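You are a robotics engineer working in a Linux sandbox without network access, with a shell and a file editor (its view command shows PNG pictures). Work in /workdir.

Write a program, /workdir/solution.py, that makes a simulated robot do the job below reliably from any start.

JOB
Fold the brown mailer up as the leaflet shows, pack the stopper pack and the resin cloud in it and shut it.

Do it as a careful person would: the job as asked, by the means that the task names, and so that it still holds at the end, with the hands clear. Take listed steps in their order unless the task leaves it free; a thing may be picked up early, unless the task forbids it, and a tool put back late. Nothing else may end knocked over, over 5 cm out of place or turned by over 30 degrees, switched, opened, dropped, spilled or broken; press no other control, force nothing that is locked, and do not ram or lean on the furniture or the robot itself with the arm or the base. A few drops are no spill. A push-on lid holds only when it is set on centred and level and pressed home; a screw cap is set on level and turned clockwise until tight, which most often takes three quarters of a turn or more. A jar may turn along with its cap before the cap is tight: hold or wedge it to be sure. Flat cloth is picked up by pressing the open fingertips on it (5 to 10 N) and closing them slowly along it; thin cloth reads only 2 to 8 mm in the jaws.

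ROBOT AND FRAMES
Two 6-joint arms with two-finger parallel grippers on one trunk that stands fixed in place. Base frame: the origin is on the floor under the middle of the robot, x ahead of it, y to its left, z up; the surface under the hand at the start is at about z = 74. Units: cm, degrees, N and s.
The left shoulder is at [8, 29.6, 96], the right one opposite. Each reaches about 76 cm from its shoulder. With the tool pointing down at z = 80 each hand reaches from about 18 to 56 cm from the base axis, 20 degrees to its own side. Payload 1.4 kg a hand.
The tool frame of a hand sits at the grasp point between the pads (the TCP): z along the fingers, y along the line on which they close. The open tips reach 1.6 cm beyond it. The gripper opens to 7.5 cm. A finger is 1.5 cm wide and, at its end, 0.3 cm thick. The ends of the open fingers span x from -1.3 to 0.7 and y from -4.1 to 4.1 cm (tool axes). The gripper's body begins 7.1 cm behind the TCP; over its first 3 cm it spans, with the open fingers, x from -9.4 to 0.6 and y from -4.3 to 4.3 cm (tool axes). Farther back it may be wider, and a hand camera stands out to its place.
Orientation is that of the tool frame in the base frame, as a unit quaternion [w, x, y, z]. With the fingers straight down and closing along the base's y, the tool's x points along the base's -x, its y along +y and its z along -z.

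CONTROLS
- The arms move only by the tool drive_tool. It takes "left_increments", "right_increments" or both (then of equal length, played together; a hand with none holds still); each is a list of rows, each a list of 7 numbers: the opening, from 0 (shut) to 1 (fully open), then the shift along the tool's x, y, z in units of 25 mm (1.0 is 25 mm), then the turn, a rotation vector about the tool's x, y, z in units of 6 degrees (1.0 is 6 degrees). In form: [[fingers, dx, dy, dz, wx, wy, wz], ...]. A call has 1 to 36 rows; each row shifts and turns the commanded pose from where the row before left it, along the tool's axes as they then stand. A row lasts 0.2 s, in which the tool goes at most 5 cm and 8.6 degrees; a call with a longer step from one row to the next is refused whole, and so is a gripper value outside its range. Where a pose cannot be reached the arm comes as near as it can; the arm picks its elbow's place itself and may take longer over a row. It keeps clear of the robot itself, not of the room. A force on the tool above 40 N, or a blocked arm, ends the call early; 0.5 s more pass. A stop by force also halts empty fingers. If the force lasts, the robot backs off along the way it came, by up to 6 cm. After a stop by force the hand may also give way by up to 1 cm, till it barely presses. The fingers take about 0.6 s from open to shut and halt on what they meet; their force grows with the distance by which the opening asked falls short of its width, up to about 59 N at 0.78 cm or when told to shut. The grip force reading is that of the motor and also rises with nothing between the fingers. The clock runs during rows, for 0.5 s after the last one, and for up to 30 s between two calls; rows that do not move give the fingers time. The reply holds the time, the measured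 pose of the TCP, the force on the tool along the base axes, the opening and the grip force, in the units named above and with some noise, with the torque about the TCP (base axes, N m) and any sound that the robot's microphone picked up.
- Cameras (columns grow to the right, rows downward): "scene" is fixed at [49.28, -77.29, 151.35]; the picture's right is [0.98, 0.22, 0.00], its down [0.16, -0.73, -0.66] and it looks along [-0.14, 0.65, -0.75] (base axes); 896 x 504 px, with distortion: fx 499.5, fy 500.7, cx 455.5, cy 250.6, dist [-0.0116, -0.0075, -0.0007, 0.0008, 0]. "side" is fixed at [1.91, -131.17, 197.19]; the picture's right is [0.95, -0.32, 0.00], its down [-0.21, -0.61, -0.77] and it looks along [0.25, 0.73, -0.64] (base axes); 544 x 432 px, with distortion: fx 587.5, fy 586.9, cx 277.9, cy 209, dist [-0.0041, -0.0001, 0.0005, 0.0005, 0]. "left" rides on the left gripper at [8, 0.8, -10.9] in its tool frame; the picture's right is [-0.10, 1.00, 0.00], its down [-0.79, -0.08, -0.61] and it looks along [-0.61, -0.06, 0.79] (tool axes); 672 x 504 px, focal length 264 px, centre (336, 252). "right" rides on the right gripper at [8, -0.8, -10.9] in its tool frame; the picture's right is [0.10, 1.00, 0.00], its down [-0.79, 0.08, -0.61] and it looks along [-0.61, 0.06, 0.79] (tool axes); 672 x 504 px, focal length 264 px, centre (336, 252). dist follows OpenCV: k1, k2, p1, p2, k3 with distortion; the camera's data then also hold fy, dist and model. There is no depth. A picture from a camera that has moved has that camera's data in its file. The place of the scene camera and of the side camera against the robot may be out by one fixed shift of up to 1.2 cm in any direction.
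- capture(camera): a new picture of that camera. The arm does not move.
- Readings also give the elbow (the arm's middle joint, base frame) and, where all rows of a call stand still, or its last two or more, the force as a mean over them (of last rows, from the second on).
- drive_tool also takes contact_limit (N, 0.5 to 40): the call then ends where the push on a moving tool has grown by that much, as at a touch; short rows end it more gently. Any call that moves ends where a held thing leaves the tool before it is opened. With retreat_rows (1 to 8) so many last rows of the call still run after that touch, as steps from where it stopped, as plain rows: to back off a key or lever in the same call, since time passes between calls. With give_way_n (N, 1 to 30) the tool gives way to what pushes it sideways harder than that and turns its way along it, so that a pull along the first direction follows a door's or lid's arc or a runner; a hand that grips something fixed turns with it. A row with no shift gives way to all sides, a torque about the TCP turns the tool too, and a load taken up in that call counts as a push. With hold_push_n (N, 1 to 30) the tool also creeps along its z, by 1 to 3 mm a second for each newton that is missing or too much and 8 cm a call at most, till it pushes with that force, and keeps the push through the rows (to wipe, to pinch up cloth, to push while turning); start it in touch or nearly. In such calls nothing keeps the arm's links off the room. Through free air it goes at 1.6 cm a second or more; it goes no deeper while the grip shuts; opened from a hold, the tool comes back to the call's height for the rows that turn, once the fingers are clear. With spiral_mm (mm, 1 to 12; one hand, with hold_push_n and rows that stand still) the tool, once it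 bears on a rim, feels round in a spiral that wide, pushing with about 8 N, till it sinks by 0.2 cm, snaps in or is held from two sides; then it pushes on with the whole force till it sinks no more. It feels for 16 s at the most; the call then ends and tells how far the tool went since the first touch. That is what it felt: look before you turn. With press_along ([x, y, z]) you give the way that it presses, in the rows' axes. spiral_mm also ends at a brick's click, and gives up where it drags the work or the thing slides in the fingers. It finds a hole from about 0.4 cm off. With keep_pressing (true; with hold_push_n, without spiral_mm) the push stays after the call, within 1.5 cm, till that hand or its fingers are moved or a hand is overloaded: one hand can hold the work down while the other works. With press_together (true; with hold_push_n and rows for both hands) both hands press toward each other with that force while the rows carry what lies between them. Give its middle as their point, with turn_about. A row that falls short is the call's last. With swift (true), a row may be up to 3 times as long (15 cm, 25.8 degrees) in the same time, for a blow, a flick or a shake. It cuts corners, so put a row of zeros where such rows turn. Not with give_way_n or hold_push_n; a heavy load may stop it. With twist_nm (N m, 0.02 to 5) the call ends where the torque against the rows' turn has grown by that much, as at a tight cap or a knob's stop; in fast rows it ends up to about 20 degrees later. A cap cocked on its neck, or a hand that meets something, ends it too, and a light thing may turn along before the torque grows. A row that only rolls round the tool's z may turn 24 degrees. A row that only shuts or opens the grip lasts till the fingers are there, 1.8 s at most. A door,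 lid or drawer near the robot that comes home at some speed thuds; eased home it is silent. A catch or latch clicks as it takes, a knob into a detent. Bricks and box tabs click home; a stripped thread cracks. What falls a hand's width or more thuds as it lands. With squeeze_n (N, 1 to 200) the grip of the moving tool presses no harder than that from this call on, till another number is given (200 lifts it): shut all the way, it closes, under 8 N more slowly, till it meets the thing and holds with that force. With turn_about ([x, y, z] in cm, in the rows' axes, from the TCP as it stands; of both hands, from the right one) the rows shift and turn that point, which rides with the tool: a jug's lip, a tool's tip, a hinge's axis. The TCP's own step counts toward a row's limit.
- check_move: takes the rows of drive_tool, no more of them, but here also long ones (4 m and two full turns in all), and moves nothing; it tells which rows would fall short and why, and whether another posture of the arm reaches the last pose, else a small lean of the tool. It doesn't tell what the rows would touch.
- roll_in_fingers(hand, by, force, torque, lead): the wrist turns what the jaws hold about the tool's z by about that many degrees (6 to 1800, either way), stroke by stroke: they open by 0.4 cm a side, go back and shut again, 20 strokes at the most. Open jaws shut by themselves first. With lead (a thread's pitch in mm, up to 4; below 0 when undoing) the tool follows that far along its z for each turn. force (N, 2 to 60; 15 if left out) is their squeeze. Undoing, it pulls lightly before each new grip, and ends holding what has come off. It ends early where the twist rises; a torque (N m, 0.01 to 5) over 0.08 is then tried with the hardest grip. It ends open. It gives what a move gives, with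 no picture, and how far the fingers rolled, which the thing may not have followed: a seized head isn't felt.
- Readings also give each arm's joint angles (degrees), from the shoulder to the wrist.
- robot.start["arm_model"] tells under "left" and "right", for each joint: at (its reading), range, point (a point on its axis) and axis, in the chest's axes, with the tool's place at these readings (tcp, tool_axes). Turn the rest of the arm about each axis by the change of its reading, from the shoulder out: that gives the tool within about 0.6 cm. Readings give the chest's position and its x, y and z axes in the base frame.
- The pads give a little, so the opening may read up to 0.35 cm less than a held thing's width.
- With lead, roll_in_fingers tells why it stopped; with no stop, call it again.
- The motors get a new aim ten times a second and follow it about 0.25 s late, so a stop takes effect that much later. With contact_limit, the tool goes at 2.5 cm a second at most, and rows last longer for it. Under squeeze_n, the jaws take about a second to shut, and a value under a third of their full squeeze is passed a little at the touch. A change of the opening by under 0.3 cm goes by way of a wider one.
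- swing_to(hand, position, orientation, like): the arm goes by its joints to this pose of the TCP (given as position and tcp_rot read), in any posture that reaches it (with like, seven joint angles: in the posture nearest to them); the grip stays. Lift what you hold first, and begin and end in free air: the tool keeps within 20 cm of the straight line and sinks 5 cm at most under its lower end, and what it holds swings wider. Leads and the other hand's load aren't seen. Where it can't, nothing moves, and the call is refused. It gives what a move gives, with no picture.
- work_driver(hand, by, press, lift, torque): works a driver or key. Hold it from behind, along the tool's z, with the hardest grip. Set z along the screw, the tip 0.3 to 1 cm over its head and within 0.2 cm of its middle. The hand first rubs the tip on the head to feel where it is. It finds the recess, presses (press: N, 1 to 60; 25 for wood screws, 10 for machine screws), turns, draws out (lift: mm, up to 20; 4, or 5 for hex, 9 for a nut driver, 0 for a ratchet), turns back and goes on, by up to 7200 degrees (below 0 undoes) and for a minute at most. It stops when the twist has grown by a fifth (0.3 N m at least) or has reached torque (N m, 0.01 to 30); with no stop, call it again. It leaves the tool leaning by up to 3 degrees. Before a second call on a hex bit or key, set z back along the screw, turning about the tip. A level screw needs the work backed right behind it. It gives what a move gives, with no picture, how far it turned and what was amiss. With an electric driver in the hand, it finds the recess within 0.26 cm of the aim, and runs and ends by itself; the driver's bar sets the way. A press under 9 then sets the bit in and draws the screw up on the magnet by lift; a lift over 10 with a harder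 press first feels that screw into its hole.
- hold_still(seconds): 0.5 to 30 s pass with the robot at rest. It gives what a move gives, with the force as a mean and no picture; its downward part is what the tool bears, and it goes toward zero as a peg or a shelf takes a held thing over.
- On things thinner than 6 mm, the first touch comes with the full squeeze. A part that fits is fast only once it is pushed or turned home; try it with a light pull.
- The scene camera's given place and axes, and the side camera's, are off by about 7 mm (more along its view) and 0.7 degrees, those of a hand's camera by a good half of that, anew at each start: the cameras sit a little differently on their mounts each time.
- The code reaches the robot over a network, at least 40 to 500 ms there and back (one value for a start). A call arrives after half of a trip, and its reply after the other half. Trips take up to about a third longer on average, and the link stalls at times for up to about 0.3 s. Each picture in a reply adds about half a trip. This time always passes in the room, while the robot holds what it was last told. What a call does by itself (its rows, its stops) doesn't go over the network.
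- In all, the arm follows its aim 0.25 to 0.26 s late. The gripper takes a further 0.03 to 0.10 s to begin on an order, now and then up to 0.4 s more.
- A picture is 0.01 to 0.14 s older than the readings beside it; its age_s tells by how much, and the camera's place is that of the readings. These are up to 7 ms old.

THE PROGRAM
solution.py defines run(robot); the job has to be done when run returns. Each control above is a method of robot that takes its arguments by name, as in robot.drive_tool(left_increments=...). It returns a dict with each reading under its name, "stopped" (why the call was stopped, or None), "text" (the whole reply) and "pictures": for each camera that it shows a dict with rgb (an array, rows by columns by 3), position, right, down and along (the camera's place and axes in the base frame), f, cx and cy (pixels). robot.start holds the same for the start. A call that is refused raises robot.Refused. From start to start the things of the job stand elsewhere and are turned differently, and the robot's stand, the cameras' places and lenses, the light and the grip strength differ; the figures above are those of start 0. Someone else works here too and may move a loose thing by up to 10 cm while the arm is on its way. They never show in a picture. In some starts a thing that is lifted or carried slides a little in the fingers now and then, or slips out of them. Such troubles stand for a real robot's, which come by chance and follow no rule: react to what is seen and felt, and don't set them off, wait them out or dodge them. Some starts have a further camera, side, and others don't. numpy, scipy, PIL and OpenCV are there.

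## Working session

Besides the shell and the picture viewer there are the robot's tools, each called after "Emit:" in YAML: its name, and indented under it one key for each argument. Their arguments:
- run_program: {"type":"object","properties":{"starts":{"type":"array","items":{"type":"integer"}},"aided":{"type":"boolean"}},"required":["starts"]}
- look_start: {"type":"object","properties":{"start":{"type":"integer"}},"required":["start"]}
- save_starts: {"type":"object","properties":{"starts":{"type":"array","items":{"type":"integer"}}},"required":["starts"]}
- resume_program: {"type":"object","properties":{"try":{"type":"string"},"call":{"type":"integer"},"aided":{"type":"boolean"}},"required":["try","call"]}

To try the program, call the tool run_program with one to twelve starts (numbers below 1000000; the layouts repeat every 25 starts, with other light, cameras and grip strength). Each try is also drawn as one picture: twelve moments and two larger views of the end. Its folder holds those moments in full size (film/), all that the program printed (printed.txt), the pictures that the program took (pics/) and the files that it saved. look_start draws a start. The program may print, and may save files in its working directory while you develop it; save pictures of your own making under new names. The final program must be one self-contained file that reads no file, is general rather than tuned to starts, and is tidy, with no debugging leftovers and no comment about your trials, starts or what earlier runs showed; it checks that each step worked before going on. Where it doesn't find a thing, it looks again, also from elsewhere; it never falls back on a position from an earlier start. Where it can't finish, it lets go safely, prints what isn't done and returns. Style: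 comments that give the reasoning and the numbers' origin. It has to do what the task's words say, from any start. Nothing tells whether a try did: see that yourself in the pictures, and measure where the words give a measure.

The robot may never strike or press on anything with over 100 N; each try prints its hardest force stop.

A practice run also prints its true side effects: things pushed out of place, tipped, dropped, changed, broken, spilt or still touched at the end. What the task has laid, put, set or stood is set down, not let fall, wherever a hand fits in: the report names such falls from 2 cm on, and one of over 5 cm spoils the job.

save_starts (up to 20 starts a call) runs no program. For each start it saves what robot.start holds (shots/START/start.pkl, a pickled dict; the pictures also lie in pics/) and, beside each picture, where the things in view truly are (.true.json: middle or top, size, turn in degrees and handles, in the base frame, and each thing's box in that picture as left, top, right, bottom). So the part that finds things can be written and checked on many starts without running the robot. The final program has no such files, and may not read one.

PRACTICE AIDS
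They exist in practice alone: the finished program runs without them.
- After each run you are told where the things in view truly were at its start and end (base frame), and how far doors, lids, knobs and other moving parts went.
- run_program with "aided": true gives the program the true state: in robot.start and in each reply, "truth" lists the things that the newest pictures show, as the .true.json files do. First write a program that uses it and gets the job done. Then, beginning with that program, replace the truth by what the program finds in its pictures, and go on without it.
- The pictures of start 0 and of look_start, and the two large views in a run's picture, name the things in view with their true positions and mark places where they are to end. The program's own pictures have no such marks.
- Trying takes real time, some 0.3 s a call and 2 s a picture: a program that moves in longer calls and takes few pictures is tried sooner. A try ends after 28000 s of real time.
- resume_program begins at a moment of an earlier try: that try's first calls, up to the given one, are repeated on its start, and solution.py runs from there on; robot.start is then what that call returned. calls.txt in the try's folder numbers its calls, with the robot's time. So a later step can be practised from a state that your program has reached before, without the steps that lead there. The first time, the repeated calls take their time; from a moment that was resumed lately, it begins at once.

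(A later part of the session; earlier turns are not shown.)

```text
truly, at the end (base frame, cm): brown mailer middle [44.3, 3.0, 74.1], turned -103.0 degrees; stopper pack middle [44.3, -1.1, 75.3], turned 168.0 degrees; brown mailer inside top [44.7, 2.9, 74.3], turned -103.0 degrees; resin cloud middle [45.6, 5.8, 75.2], turned 170.0 degrees; brown mailer left front ear middle [43.4, 12.0, 77.2], turned to 89.5 degrees (shut 90.0, open 0.0); brown mailer left wall top middle [46.2, 11.3, 80.5], turned to 80.6 degrees (shut 90.0, open 0.0); brown mailer right wall top middle [42.4, -5.3, 80.5], turned to 80.6 degrees (shut 90.0, open 0.0); brown mailer right front ear middle [39.6, -4.6, 77.2], turned to 89.5 degrees (shut 90.0, open 0.0); brown mailer right outer wall middle [42.4, -5.6, 77.3], turned to 89.6 degrees (shut 90.0, open 0.0); brown mailer left outer wall middle [46.3, 11.6, 77.3], turned to 89.6 degrees (shut 90.0, open 0.0); brown mailer left inner wall middle [46.1, 10.9, 77.5], turned to 98.7 degrees (shut 90.0, open 0.0); brown mailer left lid wing middle [46.2, 10.4, 77.9], turned to 91.4 degrees (shut 90.0, open 0.0); brown mailer right inner wall middle [42.5, -4.9, 77.5], turned to 98.7 degrees (shut 90.0, open 0.0); brown mailer front wall middle [39.3, 4.2, 77.3], turned to 89.1 degrees (shut 90.0, open 0.0); brown mailer right lid wing middle [42.8, -4.5, 77.9], turned to 91.3 degrees (shut 90.0, open 0.0); brown mailer tuck flap middle [39.6, 4.1, 77.2], turned to 88.1 degrees (shut 90.0, open 0.0)
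truly, parts that move: brown mailer left inner wall turns from 90 (shut) to 0 (open) degrees: -0 at the start, -0.1 to 110.5 on the way, 98.7 at the end; brown mailer tuck flap turns from 90 (shut) to 0 (open) degrees: 0 at the start, 0 to 126.9 on the way, 88.1 at the end; brown mailer left lid wing turns from 90 (shut) to 0 (open) degrees: -0 at the start, -21 to 172 on the way, 91.4 at the end; brown mailer lid turns from 90 (shut) to 0 (open) degrees: -0 at the start, -2.3 to 91.5 on the way, 91.5 at the end; brown mailer left wall top turns from 90 (shut) to 0 (open) degrees: -0 at the start, -0 to 95 on the way, 80.6 at the end; brown mailer left outer wall turns from 90 (shut) to 0 (open) degrees: 0 at the start, 0 to 90.4 on the way, 89.6 at the end; brown mailer left back ear turns from 90 (shut) to 0 (open) degrees: -0 at the start, -15.9 to 155 on the way, 89.4 at the end; brown mailer back wall turns from 90 (shut) to 0 (open) degrees: -0 at the start, -0.1 to 138.4 on the way, 91.1 at the end
The mailer is folded, packed and shut.

start 2010: the program ran to its end; ended at 987 s after 379 calls; force stops 0; side effects: none; picture: runs/099_start2010/film.png
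truly, at the start (base frame, cm): brown mailer middle [48.6, -1.1, 74.1], turned -63.0 degrees; stopper pack middle [50.2, -27.7, 75.0], turned -59.0 degrees; brown mailer inside top [48.9, -0.9, 74.3], turned -63.0 degrees; resin cloud middle [40.6, 32.6, 74.9], turned -148.0 degrees; brown mailer front wall middle [41.2, -4.9, 74.1], turned to 0.0 degrees (shut 90.0, open 0.0); brown mailer right front ear middle [46.2, -14.4, 74.1], turned to -0.0 degrees (shut 90.0, open 0.0); brown mailer left front ear middle [36.4, 4.7, 74.1], turned to -0.0 degrees (shut 90.0, open 0.0); brown mailer left inner wall middle [39.9, 15.6, 74.1], turned to -0.0 degrees (shut 90.0, open 0.0); brown mailer left wall top middle [41.5, 12.6, 74.1], turned to -0.0 degrees (shut 90.0, open 0.0); brown mailer left outer wall middle [43.1, 9.5, 74.1], turned to -0.0 degrees (shut 90.0, open 0.0); brown mailer right outer wall middle [54.1, -11.8, 74.1], turned to -0.0 degrees (shut 90.0, open 0.0); brown mailer right wall top middle [55.7, -14.9, 74.1], turned to -0.0 degrees (shut 90.0, open 0.0); brown mailer right inner wall middle [57.2, -17.9, 74.1], turned to -0.0 degrees (shut 90.0, open 0.0); brown mailer left back ear middle [50.9, 12.2, 74.1], turned to 0.0 degrees (shut 90.0, open 0.0); brown mailer back wall middle [55.9, 2.7, 74.1], turned to -0.0 degrees (shut 90.0, open 0.0); brown mailer right back ear middle [60.7, -6.9, 74.1], turned to 0.0 degrees (shut 90.0, open 0.0)
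truly, at the end (base frame, cm): brown mailer middle [45.2, -1.4, 74.1], turned -72.0 degrees; stopper pack middle [46.7, -4.2, 75.3], turned 16.0 degrees; brown mailer inside top [45.6, -1.3, 74.3], turned -72.0 degrees; resin cloud middle [44.6, 2.2, 75.2], turned -159.0 degrees; brown mailer left wall top middle [42.6, 6.7, 80.5], turned to 80.7 degrees (shut 90.0, open 0.0); brown mailer right front ear middle [45.0, -10.4, 77.2], turned to 89.5 degrees (shut 90.0, open 0.0); brown mailer right wall top middle [47.8, -9.5, 80.5], turned to 80.2 degrees (shut 90.0, open 0.0); brown mailer left front ear middle [39.8, 5.8, 77.2], turned to 89.5 degrees (shut 90.0, open 0.0); brown mailer left outer wall middle [42.5, 7.1, 77.3], turned to 89.6 degrees (shut 90.0, open 0.0); brown mailer left inner wall middle [42.7, 6.4, 77.5], turned to 98.6 degrees (shut 90.0, open 0.0); brown mailer left lid wing middle [43.0, 6.0, 77.9], turned to 90.5 degrees (shut 90.0, open 0.0); brown mailer front wall middle [40.2, -3.0, 77.3], turned to 89.1 degrees (shut 90.0, open 0.0); brown mailer right outer wall middle [47.9, -9.8, 77.3], turned to 89.6 degrees (shut 90.0, open 0.0); brown mailer right inner wall middle [47.6, -9.1, 77.5], turned to 99.1 degrees (shut 90.0, open 0.0); brown mailer tuck flap middle [40.5, -2.9, 77.2], turned to 88.2 degrees (shut 90.0, open 0.0); brown mailer right lid wing middle [47.6, -8.7, 77.9], turned to 90.4 degrees (shut 90.0, open 0.0)
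truly, parts that move: brown mailer front wall turns from 90 (shut) to 0 (open) degrees: 0 at the start, 0 to 140.9 on the way, 89.1 at the end; brown mailer right front ear turns from 90 (shut) to 0 (open) degrees: -0 at the start, -9.1 to 163.9 on the way, 89.5 at the end; brown mailer left front ear turns from 90 (shut) to 0 (open) degrees: -0 at the start, -9.1 to 157.3 on the way, 89.5 at the end; brown mailer left inner wall turns from 90 (shut) to 0 (open) degrees: -0 at the start, -0 to 105.8 on the way, 98.6 at the end; brown mailer left wall top turns from 90 (shut) to 0 (open) degrees: -0 at the start, -0 to 95.4 on the way, 80.7 at the end; brown mailer left outer wall turns from 90 (shut) to 0 (open) degrees: -0 at the start, -0.2 to 90.4 on the way, 89.6 at the end; brown mailer right outer wall turns from 90 (shut) to 0 (open) degrees: -0 at the start, -0.7 to 90.4 on the way, 89.6 at the end; brown mailer right wall top turns from 90 (shut) to 0 (open) degrees: -0 at the start, -0 to 99.6 on the way, 80.2 at the end
The mailer is folded, packed and shut.

start 2011: the program ran to its end; ended at 898 s after 356 calls; force stops 0; side effects: none; picture: runs/099_start2011/film.png
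truly, at the start (base frame, cm): brown mailer middle [37.0, 1.4, 74.1], turned -61.0 degrees; stopper pack middle [40.5, -29.9, 75.0], turned 90.0 degrees; brown mailer inside top [37.3, 1.6, 74.3], turned -61.0 degrees; resin cloud middle [39.6, 31.8, 74.9], turned -162.0 degrees; brown mailer right front ear middle [35.2, -12.0, 74.1], turned to -0.0 degrees (shut 90.0, open 0.0); brown mailer front wall middle [29.8, -2.7, 74.1], turned to 0.0 degrees (shut 90.0, open 0.0); brown mailer right outer wall middle [42.9, -9.1, 74.1], turned to -0.0 degrees (shut 90.0, open 0.0); brown mailer right wall top middle [44.6, -12.1, 74.1], turned to -0.0 degrees (shut 90.0, open 0.0); brown mailer right inner wall middle [46.3, -15.0, 74.1], turned to -0.0 degrees (shut 90.0, open 0.0); brown mailer left front ear middle [24.6, 6.7, 74.1], turned to -0.0 degrees (shut 90.0, open 0.0); brown mailer right back ear middle [49.4, -4.0, 74.1], turned to 0.0 degrees (shut 90.0, open 0.0); brown mailer back wall middle [44.2, 5.5, 74.1], turned to -0.0 degrees (shut 90.0, open 0.0); brown mailer left outer wall middle [31.1, 11.8, 74.1], turned to -0.0 degrees (shut 90.0, open 0.0); brown mailer left wall top middle [29.4, 14.9, 74.1], turned to -0.0 degrees (shut 90.0, open 0.0); brown mailer left inner wall middle [27.7, 17.8, 74.1], turned to -0.0 degrees (shut 90.0, open 0.0); brown mailer left back ear middle [38.8, 14.8, 74.1], turned to 0.0 degrees (shut 90.0, open 0.0)
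truly, at the end (base frame, cm): brown mailer middle [44.1, -0.1, 74.1], turned -99.0 degrees; stopper pack middle [43.9, -3.6, 75.3], turned -10.0 degrees; brown mailer inside top [44.5, -0.1, 74.3], turned -99.0 degrees; resin cloud middle [45.0, 2.8, 75.2], turned 174.0 degrees; brown mailer right wall top middle [42.7, -8.5, 80.5], turned to 80.5 degrees (shut 90.0, open 0.0); brown mailer right front ear middle [39.8, -8.0, 77.2], turned to 89.5 degrees (shut 90.0, open 0.0); round mirror middle [42.5, -43.0, 74.7], turned -90.0 degrees; brown mailer right outer wall middle [42.6, -8.8, 77.3], turned to 89.6 degrees (shut 90.0, open 0.0); brown mailer right inner wall middle [42.8, -8.1, 77.5], turned to 98.7 degrees (shut 90.0, open 0.0); brown mailer right lid wing middle [43.0, -7.6, 77.9], turned to 92.1 degrees (shut 90.0, open 0.0); brown mailer left front ear middle [42.6, 8.8, 77.2], turned to 89.5 degrees (shut 90.0, open 0.0); brown mailer left wall top middle [45.5, 8.3, 80.5], turned to 80.6 degrees (shut 90.0, open 0.0); brown mailer right back ear middle [45.5, -8.9, 77.1], turned to 89.5 degrees (shut 90.0, open 0.0); brown mailer left outer wall middle [45.5, 8.7, 77.3], turned to 89.6 degrees (shut 90.0, open 0.0); brown mailer left inner wall middle [45.4, 8.0, 77.5], turned to 98.7 degrees (shut 90.0, open 0.0); brown mailer left lid wing middle [45.5, 7.5, 77.9], turned to 89.8 degrees (shut 90.0, open 0.0)
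truly, parts that move: brown mailer right front ear turns from 90 (shut) to 0 (open) degrees: -0 at the start, -7.7 to 159 on the way, 89.5 at the end; brown mailer front wall turns from 90 (shut) to 0 (open) degrees: 0 at the start, 0 to 140.2 on the way, 89.1 at the end; brown mailer right outer wall turns from 90 (shut) to 0 (open) degrees: -0 at the start, -1.5 to 90.4 on the way, 89.6 at the end; brown mailer right wall top turns from 90 (shut) to 0 (open) degrees: -0 at the start, -0.1 to 99.4 on the way, 80.5 at the end; brown mailer right inner wall turns from 90 (shut) to 0 (open) degrees: -0 at the start, -0 to 107.3 on the way, 98.7 at the end; brown mailer left front ear turns from 90 (shut) to 0 (open) degrees: -0 at the start, -7.7 to 159.1 on the way, 89.5 at the end; brown mailer right back ear turns from 90 (shut) to 0 (open) degrees: 0 at the start, -6.7 to 146.8 on the way, 89.5 at the end; brown mailer back wall turns from 90 (shut) to 0 (open) degrees: -0 at the start, -0.3 to 139.3 on the way, 91.2 at the end
The mailer is folded, packed and shut.

start 2014: the program ran to its end; ended at 1118 s after 405 calls; force stops 0; side effects: none; picture: runs/099_start2014/film.png
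truly, at the start (base frame, cm): brown mailer middle [44.2, 1.3, 74.2], turned -127.0 degrees; stopper pack middle [37.2, -14.3, 75.3], turned -17.0 degrees; brown mailer inside top [44.5, 1.1, 74.3], turned -127.0 degrees; resin cloud middle [64.4, 35.4, 74.9], turned 73.0 degrees; brown mailer right wall top middle [35.0, -11.1, 74.1], turned to 0.0 degrees (shut 90.0, open 0.0); brown mailer right inner wall middle [32.9, -13.9, 74.1], turned to 0.0 degrees (shut 90.0, open 0.0); brown mailer right outer wall middle [37.0, -8.3, 74.1], turned to -0.0 degrees (shut 90.0, open 0.0); brown mailer right front ear middle [31.2, -2.5, 74.2], turned to -0.0 degrees (shut 90.0, open 0.0); brown mailer right back ear middle [44.3, -12.2, 74.2], turned to 0.2 degrees (shut 90.0, open 0.0); brown mailer front wall middle [37.6, 6.2, 74.2], turned to -0.0 degrees (shut 90.0, open 0.0); brown mailer back wall middle [50.9, -3.7, 74.1], turned to 0.0 degrees (shut 90.0, open 0.0); brown mailer right lid wing middle [51.4, -16.5, 74.1], turned to 0.0 degrees (shut 90.0, open 0.0); brown mailer lid middle [57.4, -8.5, 74.1], turned to -0.0 degrees (shut 90.0, open 0.0); brown mailer left front ear middle [44.1, 14.8, 74.2], turned to -0.0 degrees (shut 90.0, open 0.0); brown mailer left outer wall middle [51.3, 10.9, 74.2], turned to -0.0 degrees (shut 90.0, open 0.0); brown mailer left back ear middle [57.2, 5.1, 74.1], turned to 0.0 degrees (shut 90.0, open 0.0)
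truly, at the end (base frame, cm): brown mailer middle [44.8, 0.9, 74.1], turned -106.0 degrees; stopper pack middle [44.6, -2.5, 75.3], turned -18.0 degrees; brown mailer inside top [45.2, 0.8, 74.3], turned -106.0 degrees; resin cloud middle [46.3, 4.0, 75.2], turned -15.0 degrees; brown mailer right wall top middle [42.5, -7.3, 80.5], turned to 80.6 degrees (shut 90.0, open 0.0); brown mailer left front ear middle [44.4, 9.9, 77.2], turned to 89.5 degrees (shut 90.0, open 0.0); brown mailer left wall top middle [47.2, 9.1, 80.5], turned to 80.7 degrees (shut 90.0, open 0.0); brown mailer right front ear middle [39.7, -6.5, 77.2], turned to 89.5 degrees (shut 90.0, open 0.0); brown mailer right outer wall middle [42.4, -7.6, 77.3], turned to 89.6 degrees (shut 90.0, open 0.0); brown mailer right inner wall middle [42.6, -7.0, 77.5], turned to 98.6 degrees (shut 90.0, open 0.0); brown mailer right lid wing middle [42.9, -6.5, 77.9], turned to 91.4 degrees (shut 90.0, open 0.0); brown mailer left outer wall middle [47.3, 9.4, 77.3], turned to 89.6 degrees (shut 90.0, open 0.0); brown mailer left inner wall middle [47.1, 8.7, 77.5], turned to 98.6 degrees (shut 90.0, open 0.0); brown mailer left lid wing middle [47.1, 8.2, 77.9], turned to 91.3 degrees (shut 90.0, open 0.0); brown mailer front wall middle [39.8, 2.3, 77.3], turned to 89.0 degrees (shut 90.0, open 0.0); brown mailer tuck flap middle [40.1, 2.2, 77.2], turned to 88.2 degrees (shut 90.0, open 0.0)
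truly, parts that move: brown mailer right wall top turns from 90 (shut) to 0 (open) degrees: 0 at the start, -0.1 to 98.2 on the way, 80.6 at the end; brown mailer right inner wall turns from 90 (shut) to 0 (open) degrees: 0 at the start, 0 to 110.6 on the way, 98.6 at the end; brown mailer right outer wall turns from 90 (shut) to 0 (open) degrees: -0 at the start, -0.3 to 90.4 on the way, 89.6 at the end; brown mailer right front ear turns from 90 (shut) to 0 (open) degrees: -0 at the start, -7.8 to 159.9 on the way, 89.5 at the end; brown mailer right back ear turns from 90 (shut) to 0 (open) degrees: 0.2 at the start, -5.1 to 144 on the way, 89.5 at the end; brown mailer front wall turns from 90 (shut) to 0 (open) degrees: -0 at the start, -0 to 140.3 on the way, 89 at the end; brown mailer back wall turns from 90 (shut) to 0 (open) degrees: 0 at the start, -0.2 to 138.1 on the way, 91.2 at the end; brown mailer right lid wing turns from 90 (shut) to 0 (open) degrees: 0 at the start, -0.6 to 172 on the way, 91.4 at the end
The mailer is folded, packed and shut.

start 2015: the program ran to its end; ended at 962 s after 355 calls; force stops 0; side effects: none; picture: runs/099_start2015/film.png
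truly, at the start (base frame, cm): brown mailer middle [39.1, 11.0, 74.2], turned -71.0 degrees; stopper pack middle [43.8, -23.3, 75.0], turned 85.0 degrees; brown mailer inside top [39.4, 11.1, 74.3], turned -71.0 degrees; resin cloud middle [51.0, 46.2, 74.9], turned 49.0 degrees; brown mailer left inner wall middle [32.9, 28.8, 74.2], turned to -0.0 degrees (shut 90.0, open 0.0); brown mailer left wall top middle [34.0, 25.6, 74.2], turned to -0.0 degrees (shut 90.0, open 0.0); brown mailer left outer wall middle [35.1, 22.3, 74.2], turned to 0.0 degrees (shut 90.0, open 0.0); brown mailer right front ear middle [34.9, -1.8, 74.2], turned to -0.0 degrees (shut 90.0, open 0.0); brown mailer left front ear middle [27.8, 18.5, 74.2], turned to -0.0 degrees (shut 90.0, open 0.0); brown mailer front wall middle [31.2, 8.3, 74.2], turned to -0.0 degrees (shut 90.0, open 0.0); brown mailer left back ear middle [43.3, 23.8, 74.2], turned to -0.0 degrees (shut 90.0, open 0.0); brown mailer right outer wall middle [43.0, -0.4, 74.2], turned to 0.0 degrees (shut 90.0, open 0.0); brown mailer right wall top middle [44.1, -3.6, 74.2], turned to -0.0 degrees (shut 90.0, open 0.0); brown mailer right inner wall middle [45.2, -6.9, 74.2], turned to -0.0 degrees (shut 90.0, open 0.0); brown mailer back wall middle [46.9, 13.7, 74.2], turned to -0.0 degrees (shut 90.0, open 0.0); brown mailer left lid wing middle [51.3, 25.8, 74.2], turned to -0.0 degrees (shut 90.0, open 0.0)
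truly, at the end (base frame, cm): brown mailer middle [46.1, 2.3, 74.1], turned -103.0 degrees; stopper pack middle [46.1, -1.2, 75.3], turned -16.0 degrees; brown mailer inside top [46.5, 2.2, 74.3], turned -103.0 degrees; resin cloud middle [47.3, 5.9, 75.2], turned -12.0 degrees; brown mailer left front ear middle [45.2, 11.3, 77.2], turned to 89.5 degrees (shut 90.0, open 0.0); brown mailer right wall top middle [44.2, -6.0, 80.5], turned to 80.4 degrees (shut 90.0, open 0.0); round mirror middle [47.5, -38.0, 74.7], turned -90.0 degrees; brown mailer left wall top middle [48.1, 10.6, 80.5], turned to 79.8 degrees (shut 90.0, open 0.0); long gold ray middle [35.9, -50.7, 74.6], turned 93.0 degrees; brown mailer right front ear middle [41.3, -5.3, 77.2], turned to 89.5 degrees (shut 90.0, open 0.0); brown mailer right outer wall middle [44.1, -6.3, 77.3], turned to 89.6 degrees (shut 90.0, open 0.0); brown mailer left outer wall middle [48.2, 10.9, 77.3], turned to 89.6 degrees (shut 90.0, open 0.0); brown mailer left inner wall middle [48.0, 10.2, 77.5], turned to 99.5 degrees (shut 90.0, open 0.0); brown mailer left lid wing middle [48.1, 9.8, 77.9], turned to 90.0 degrees (shut 90.0, open 0.0); brown mailer right inner wall middle [44.3, -5.6, 77.5], turned to 98.9 degrees (shut 90.0, open 0.0); brown mailer front wall middle [41.1, 3.5, 77.3], turned to 89.1 degrees (shut 90.0, open 0.0)
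truly, parts that move: brown mailer left inner wall turns from 90 (shut) to 0 (open) degrees: -0 at the start, -0 to 110.5 on the way, 99.5 at the end; brown mailer left wall top turns from 90 (shut) to 0 (open) degrees: -0 at the start, -0.2 to 94.6 on the way, 79.8 at the end; brown mailer left outer wall turns from 90 (shut) to 0 (open) degrees: 0 at the start, -0.1 to 90.6 on the way, 89.6 at the end; brown mailer right front ear turns from 90 (shut) to 0 (open) degrees: -0 at the start, -9.6 to 154.2 on the way, 89.5 at the end; brown mailer left front ear turns from 90 (shut) to 0 (open) degrees: -0 at the start, -9.6 to 160.9 on the way, 89.5 at the end; brown mailer front wall turns from 90 (shut) to 0 (open) degrees: -0 at the start, -0 to 141.1 on the way, 89.1 at the end; brown mailer left back ear turns from 90 (shut) to 0 (open) degrees: -0 at the start, -18.6 to 158.2 on the way, 89.5 at the end; brown mailer right outer wall turns from 90 (shut) to 0 (open) degrees: 0 at the start, -1.2 to 90.4 on the way, 89.6 at the end
The mailer is folded, packed and shut.

start 2017: the program ran to its end; ended at 893 s after 351 calls; force stops 0; side effects: none; picture: runs/099_start2017/film.png
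truly, at the start (base frame, cm): brown mailer middle [43.0, -0.2, 74.2], turned -59.0 degrees; stopper pack middle [39.2, -23.5, 75.0], turned 109.0 degrees; brown mailer inside top [43.3, 0.0, 74.3], turned -59.0 degrees; resin cloud middle [37.8, 33.2, 74.9], turned -162.0 degrees; long gold ray middle [35.9, -55.7, 74.6], turned 93.0 degrees; brown mailer left inner wall middle [33.4, 16.1, 74.2], turned to -0.0 degrees (shut 90.0, open 0.0); brown mailer left wall top middle [35.1, 13.2, 74.2], turned to -0.0 degrees (shut 90.0, open 0.0); long gold ray middle [41.1, -55.7, 74.6], turned 88.0 degrees; brown mailer left outer wall middle [36.9, 10.2, 74.2], turned to 0.0 degrees (shut 90.0, open 0.0); brown mailer left front ear middle [30.5, 5.0, 74.2], turned to -0.0 degrees (shut 90.0, open 0.0); round mirror middle [47.5, -43.0, 74.7], turned -90.0 degrees; long gold ray middle [46.0, -55.7, 74.6], turned 91.0 degrees; brown mailer left back ear middle [44.5, 13.2, 74.2], turned to -0.0 degrees (shut 90.0, open 0.0); brown mailer front wall middle [35.9, -4.4, 74.2], turned to -0.0 degrees (shut 90.0, open 0.0); long gold ray middle [51.1, -55.7, 74.6], turned 87.0 degrees; brown mailer left lid wing middle [52.1, 16.8, 74.2], turned to -0.0 degrees (shut 90.0, open 0.0)
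truly, at the end (base frame, cm): brown mailer middle [45.3, 0.0, 74.1], turned -72.0 degrees; brown mailer inside top [45.7, 0.1, 74.3], turned -72.0 degrees; resin cloud middle [44.7, 3.4, 75.2], turned -161.0 degrees; brown mailer left wall top middle [42.7, 8.1, 80.5], turned to 80.5 degrees (shut 90.0, open 0.0); brown mailer left front ear middle [39.9, 7.2, 77.2], turned to 89.5 degrees (shut 90.0, open 0.0); brown mailer left outer wall middle [42.6, 8.4, 77.3], turned to 89.6 degrees (shut 90.0, open 0.0); brown mailer right wall top middle [48.0, -8.1, 80.5], turned to 80.4 degrees (shut 90.0, open 0.0); brown mailer left inner wall middle [42.8, 7.7, 77.5], turned to 98.7 degrees (shut 90.0, open 0.0); brown mailer left lid wing middle [43.1, 7.4, 77.9], turned to 89.5 degrees (shut 90.0, open 0.0); round mirror middle [47.5, -43.0, 74.7], turned -90.0 degrees; brown mailer left back ear middle [45.4, 9.0, 77.1], turned to 89.5 degrees (shut 90.0, open 0.0); brown mailer right outer wall middle [48.1, -8.4, 77.3], turned to 89.6 degrees (shut 90.0, open 0.0); brown mailer front wall middle [40.4, -1.6, 77.3], turned to 89.1 degrees (shut 90.0, open 0.0); brown mailer right inner wall middle [47.9, -7.8, 77.5], turned to 98.8 degrees (shut 90.0, open 0.0); brown mailer right lid wing middle [47.9, -7.3, 77.9], turned to 89.5 degrees (shut 90.0, open 0.0); brown mailer tuck flap middle [40.7, -1.5, 77.2], turned to 88.2 degrees (shut 90.0, open 0.0)
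truly, parts that move: brown mailer left inner wall turns from 90 (shut) to 0 (open) degrees: -0 at the start, -0 to 110.9 on the way, 98.7 at the end; brown mailer left wall top turns from 90 (shut) to 0 (open) degrees: -0 at the start, -0.7 to 94.5 on the way, 80.5 at the end; brown mailer left outer wall turns from 90 (shut) to 0 (open) degrees: 0 at the start, 0 to 90.5 on the way, 89.6 at the end; brown mailer left front ear turns from 90 (shut) to 0 (open) degrees: -0 at the start, -10.3 to 162.9 on the way, 89.5 at the end; brown mailer left back ear turns from 90 (shut) to 0 (open) degrees: -0 at the start, -18.2 to 159.6 on the way, 89.5 at the end; brown mailer front wall turns from 90 (shut) to 0 (open) degrees: -0 at the start, -0 to 141.4 on the way, 89.1 at the end; brown mailer left lid wing turns from 90 (shut) to 0 (open) degrees: -0 at the start, -27.2 to 172 on the way, 89.5 at the end; brown mailer right front ear turns from 90 (shut) to 0 (open) degrees: -0 at the start, -10.3 to 164.4 on the way, 89.5 at the end
The mailer is folded, packed and shut.

start 2018: the program ran to its end; ended at 1048 s after 385 calls; force stops 0; side effects: none; picture: runs/099_start2018/film.png
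truly, at the start (base frame, cm): brown mailer middle [43.5, -8.5, 74.2], turned -105.0 degrees; stopper pack middle [50.9, -34.8, 75.0], turned 27.0 degrees; brown mailer inside top [43.9, -8.6, 74.3], turned -105.0 degrees; resin cloud middle [54.5, 33.7, 74.9], turned 156.0 degrees; brown mailer right front ear middle [32.8, -16.7, 74.2], turned to -0.0 degrees (shut 90.0, open 0.0); brown mailer right wall top middle [39.4, -23.5, 74.2], turned to -0.0 degrees (shut 90.0, open 0.0); brown mailer right outer wall middle [40.3, -20.1, 74.2], turned to 0.0 degrees (shut 90.0, open 0.0); brown mailer right inner wall middle [38.5, -26.7, 74.2], turned to -0.0 degrees (shut 90.0, open 0.0); brown mailer left front ear middle [38.5, 4.0, 74.2], turned to -0.0 degrees (shut 90.0, open 0.0); brown mailer front wall middle [35.5, -6.3, 74.2], turned to -0.0 degrees (shut 90.0, open 0.0); brown mailer right back ear middle [48.5, -21.1, 74.2], turned to -0.0 degrees (shut 90.0, open 0.0); brown mailer left wall top middle [47.6, 6.4, 74.2], turned to -0.0 degrees (shut 90.0, open 0.0); brown mailer left outer wall middle [46.6, 3.0, 74.2], turned to 0.0 degrees (shut 90.0, open 0.0); brown mailer left inner wall middle [48.5, 9.7, 74.2], turned to -0.0 degrees (shut 90.0, open 0.0); brown mailer back wall middle [51.5, -10.7, 74.2], turned to -0.0 degrees (shut 90.0, open 0.0); brown mailer right lid wing middle [56.7, -22.5, 74.2], turned to -0.0 degrees (shut 90.0, open 0.0)
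truly, at the end (base frame, cm): brown mailer middle [44.1, 0.4, 74.1], turned -85.0 degrees; stopper pack middle [45.0, -2.6, 75.3], turned 2.0 degrees; brown mailer inside top [44.5, 0.5, 74.3], turned -85.0 degrees; resin cloud middle [44.3, 3.9, 75.2], turned -175.0 degrees; brown mailer left wall top middle [43.4, 8.9, 80.5], turned to 80.3 degrees (shut 90.0, open 0.0); brown mailer left front ear middle [40.4, 8.7, 77.2], turned to 89.6 degrees (shut 90.0, open 0.0); brown mailer left outer wall middle [43.3, 9.3, 77.3], turned to 89.6 degrees (shut 90.0, open 0.0); brown mailer right front ear middle [41.8, -8.3, 77.2], turned to 89.6 degrees (shut 90.0, open 0.0); brown mailer right wall top middle [44.8, -8.1, 80.5], turned to 80.4 degrees (shut 90.0, open 0.0); brown mailer left inner wall middle [43.4, 8.5, 77.5], turned to 99.0 degrees (shut 90.0, open 0.0); brown mailer left lid wing middle [43.6, 8.1, 77.9], turned to 89.8 degrees (shut 90.0, open 0.0); brown mailer right outer wall middle [44.8, -8.4, 77.3], turned to 89.6 degrees (shut 90.0, open 0.0); brown mailer left back ear middle [46.2, 9.2, 77.1], turned to 89.5 degrees (shut 90.0, open 0.0); brown mailer right inner wall middle [44.8, -7.7, 77.5], turned to 98.9 degrees (shut 90.0, open 0.0); brown mailer right lid wing middle [44.9, -7.2, 77.9], turned to 89.5 degrees (shut 90.0, open 0.0); brown mailer right back ear middle [47.6, -7.8, 77.1], turned to 89.5 degrees (shut 90.0, open 0.0)
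truly, parts that move: brown mailer right front ear turns from 90 (shut) to 0 (open) degrees: -0 at the start, -12 to 162.2 on the way, 89.6 at the end; brown mailer right wall top turns from 90 (shut) to 0 (open) degrees: -0 at the start, -0.1 to 99.4 on the way, 80.4 at the end; brown mailer right outer wall turns from 90 (shut) to 0 (open) degrees: 0 at the start, -0.2 to 90.4 on the way, 89.6 at the end; brown mailer right inner wall turns from 90 (shut) to 0 (open) degrees: -0 at the start, -0 to 110.8 on the way, 98.9 at the end; brown mailer left front ear turns from 90 (shut) to 0 (open) degrees: -0 at the start, -12 to 158.5 on the way, 89.6 at the end; brown mailer front wall turns from 90 (shut) to 0 (open) degrees: -0 at the start, -0 to 142.2 on the way, 87.6 at the end; brown mailer right back ear turns from 90 (shut) to 0 (open) degrees: -0 at the start, -6.7 to 150.8 on the way, 89.5 at the end; brown mailer left wall top turns from 90 (shut) to 0 (open) degrees: -0 at the start, -0.6 to 97.9 on the way, 80.3 at the end
The mailer is folded, packed and shut.
```

```bash
cd /workdir && ./ends 099; cat runs/099_*/printed.txt | sort | uniq -c; cmp solution.py final_b.py; ls runs/099_start2007; head -3 runs/099_start2007/calls.txt | cut -c1-200; grep -il "slip\|thud\|leaves\|left the" runs/09[89]_*/calls.txt
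```

```text
2001 2002 2004 2006 2007 2009 2010 2011 2014 2015 2017 2018      12 The mailer is folded, packed and shut.
calls.txt
film
film.png
pics
printed.txt
solution.py
1 1.6 s drive_tool
2 3.1 s drive_tool
3 3.3 s capture
```

View /workdir/v/ends.jpg

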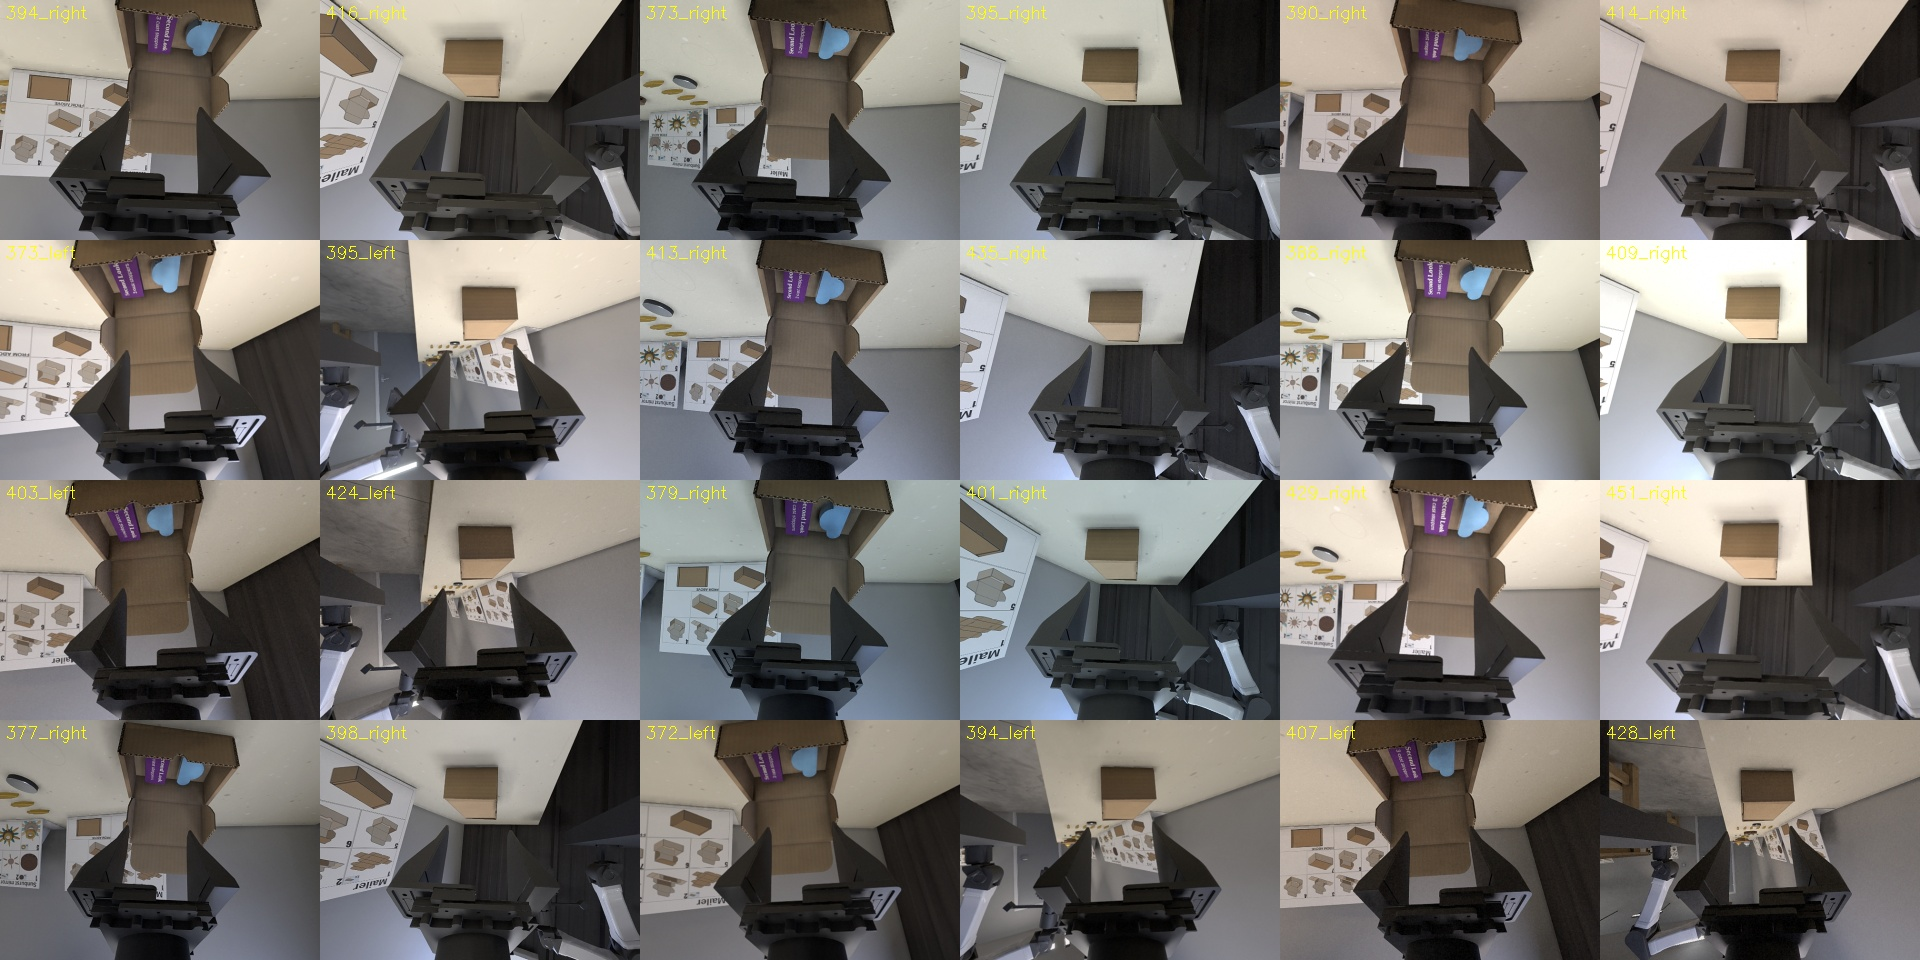

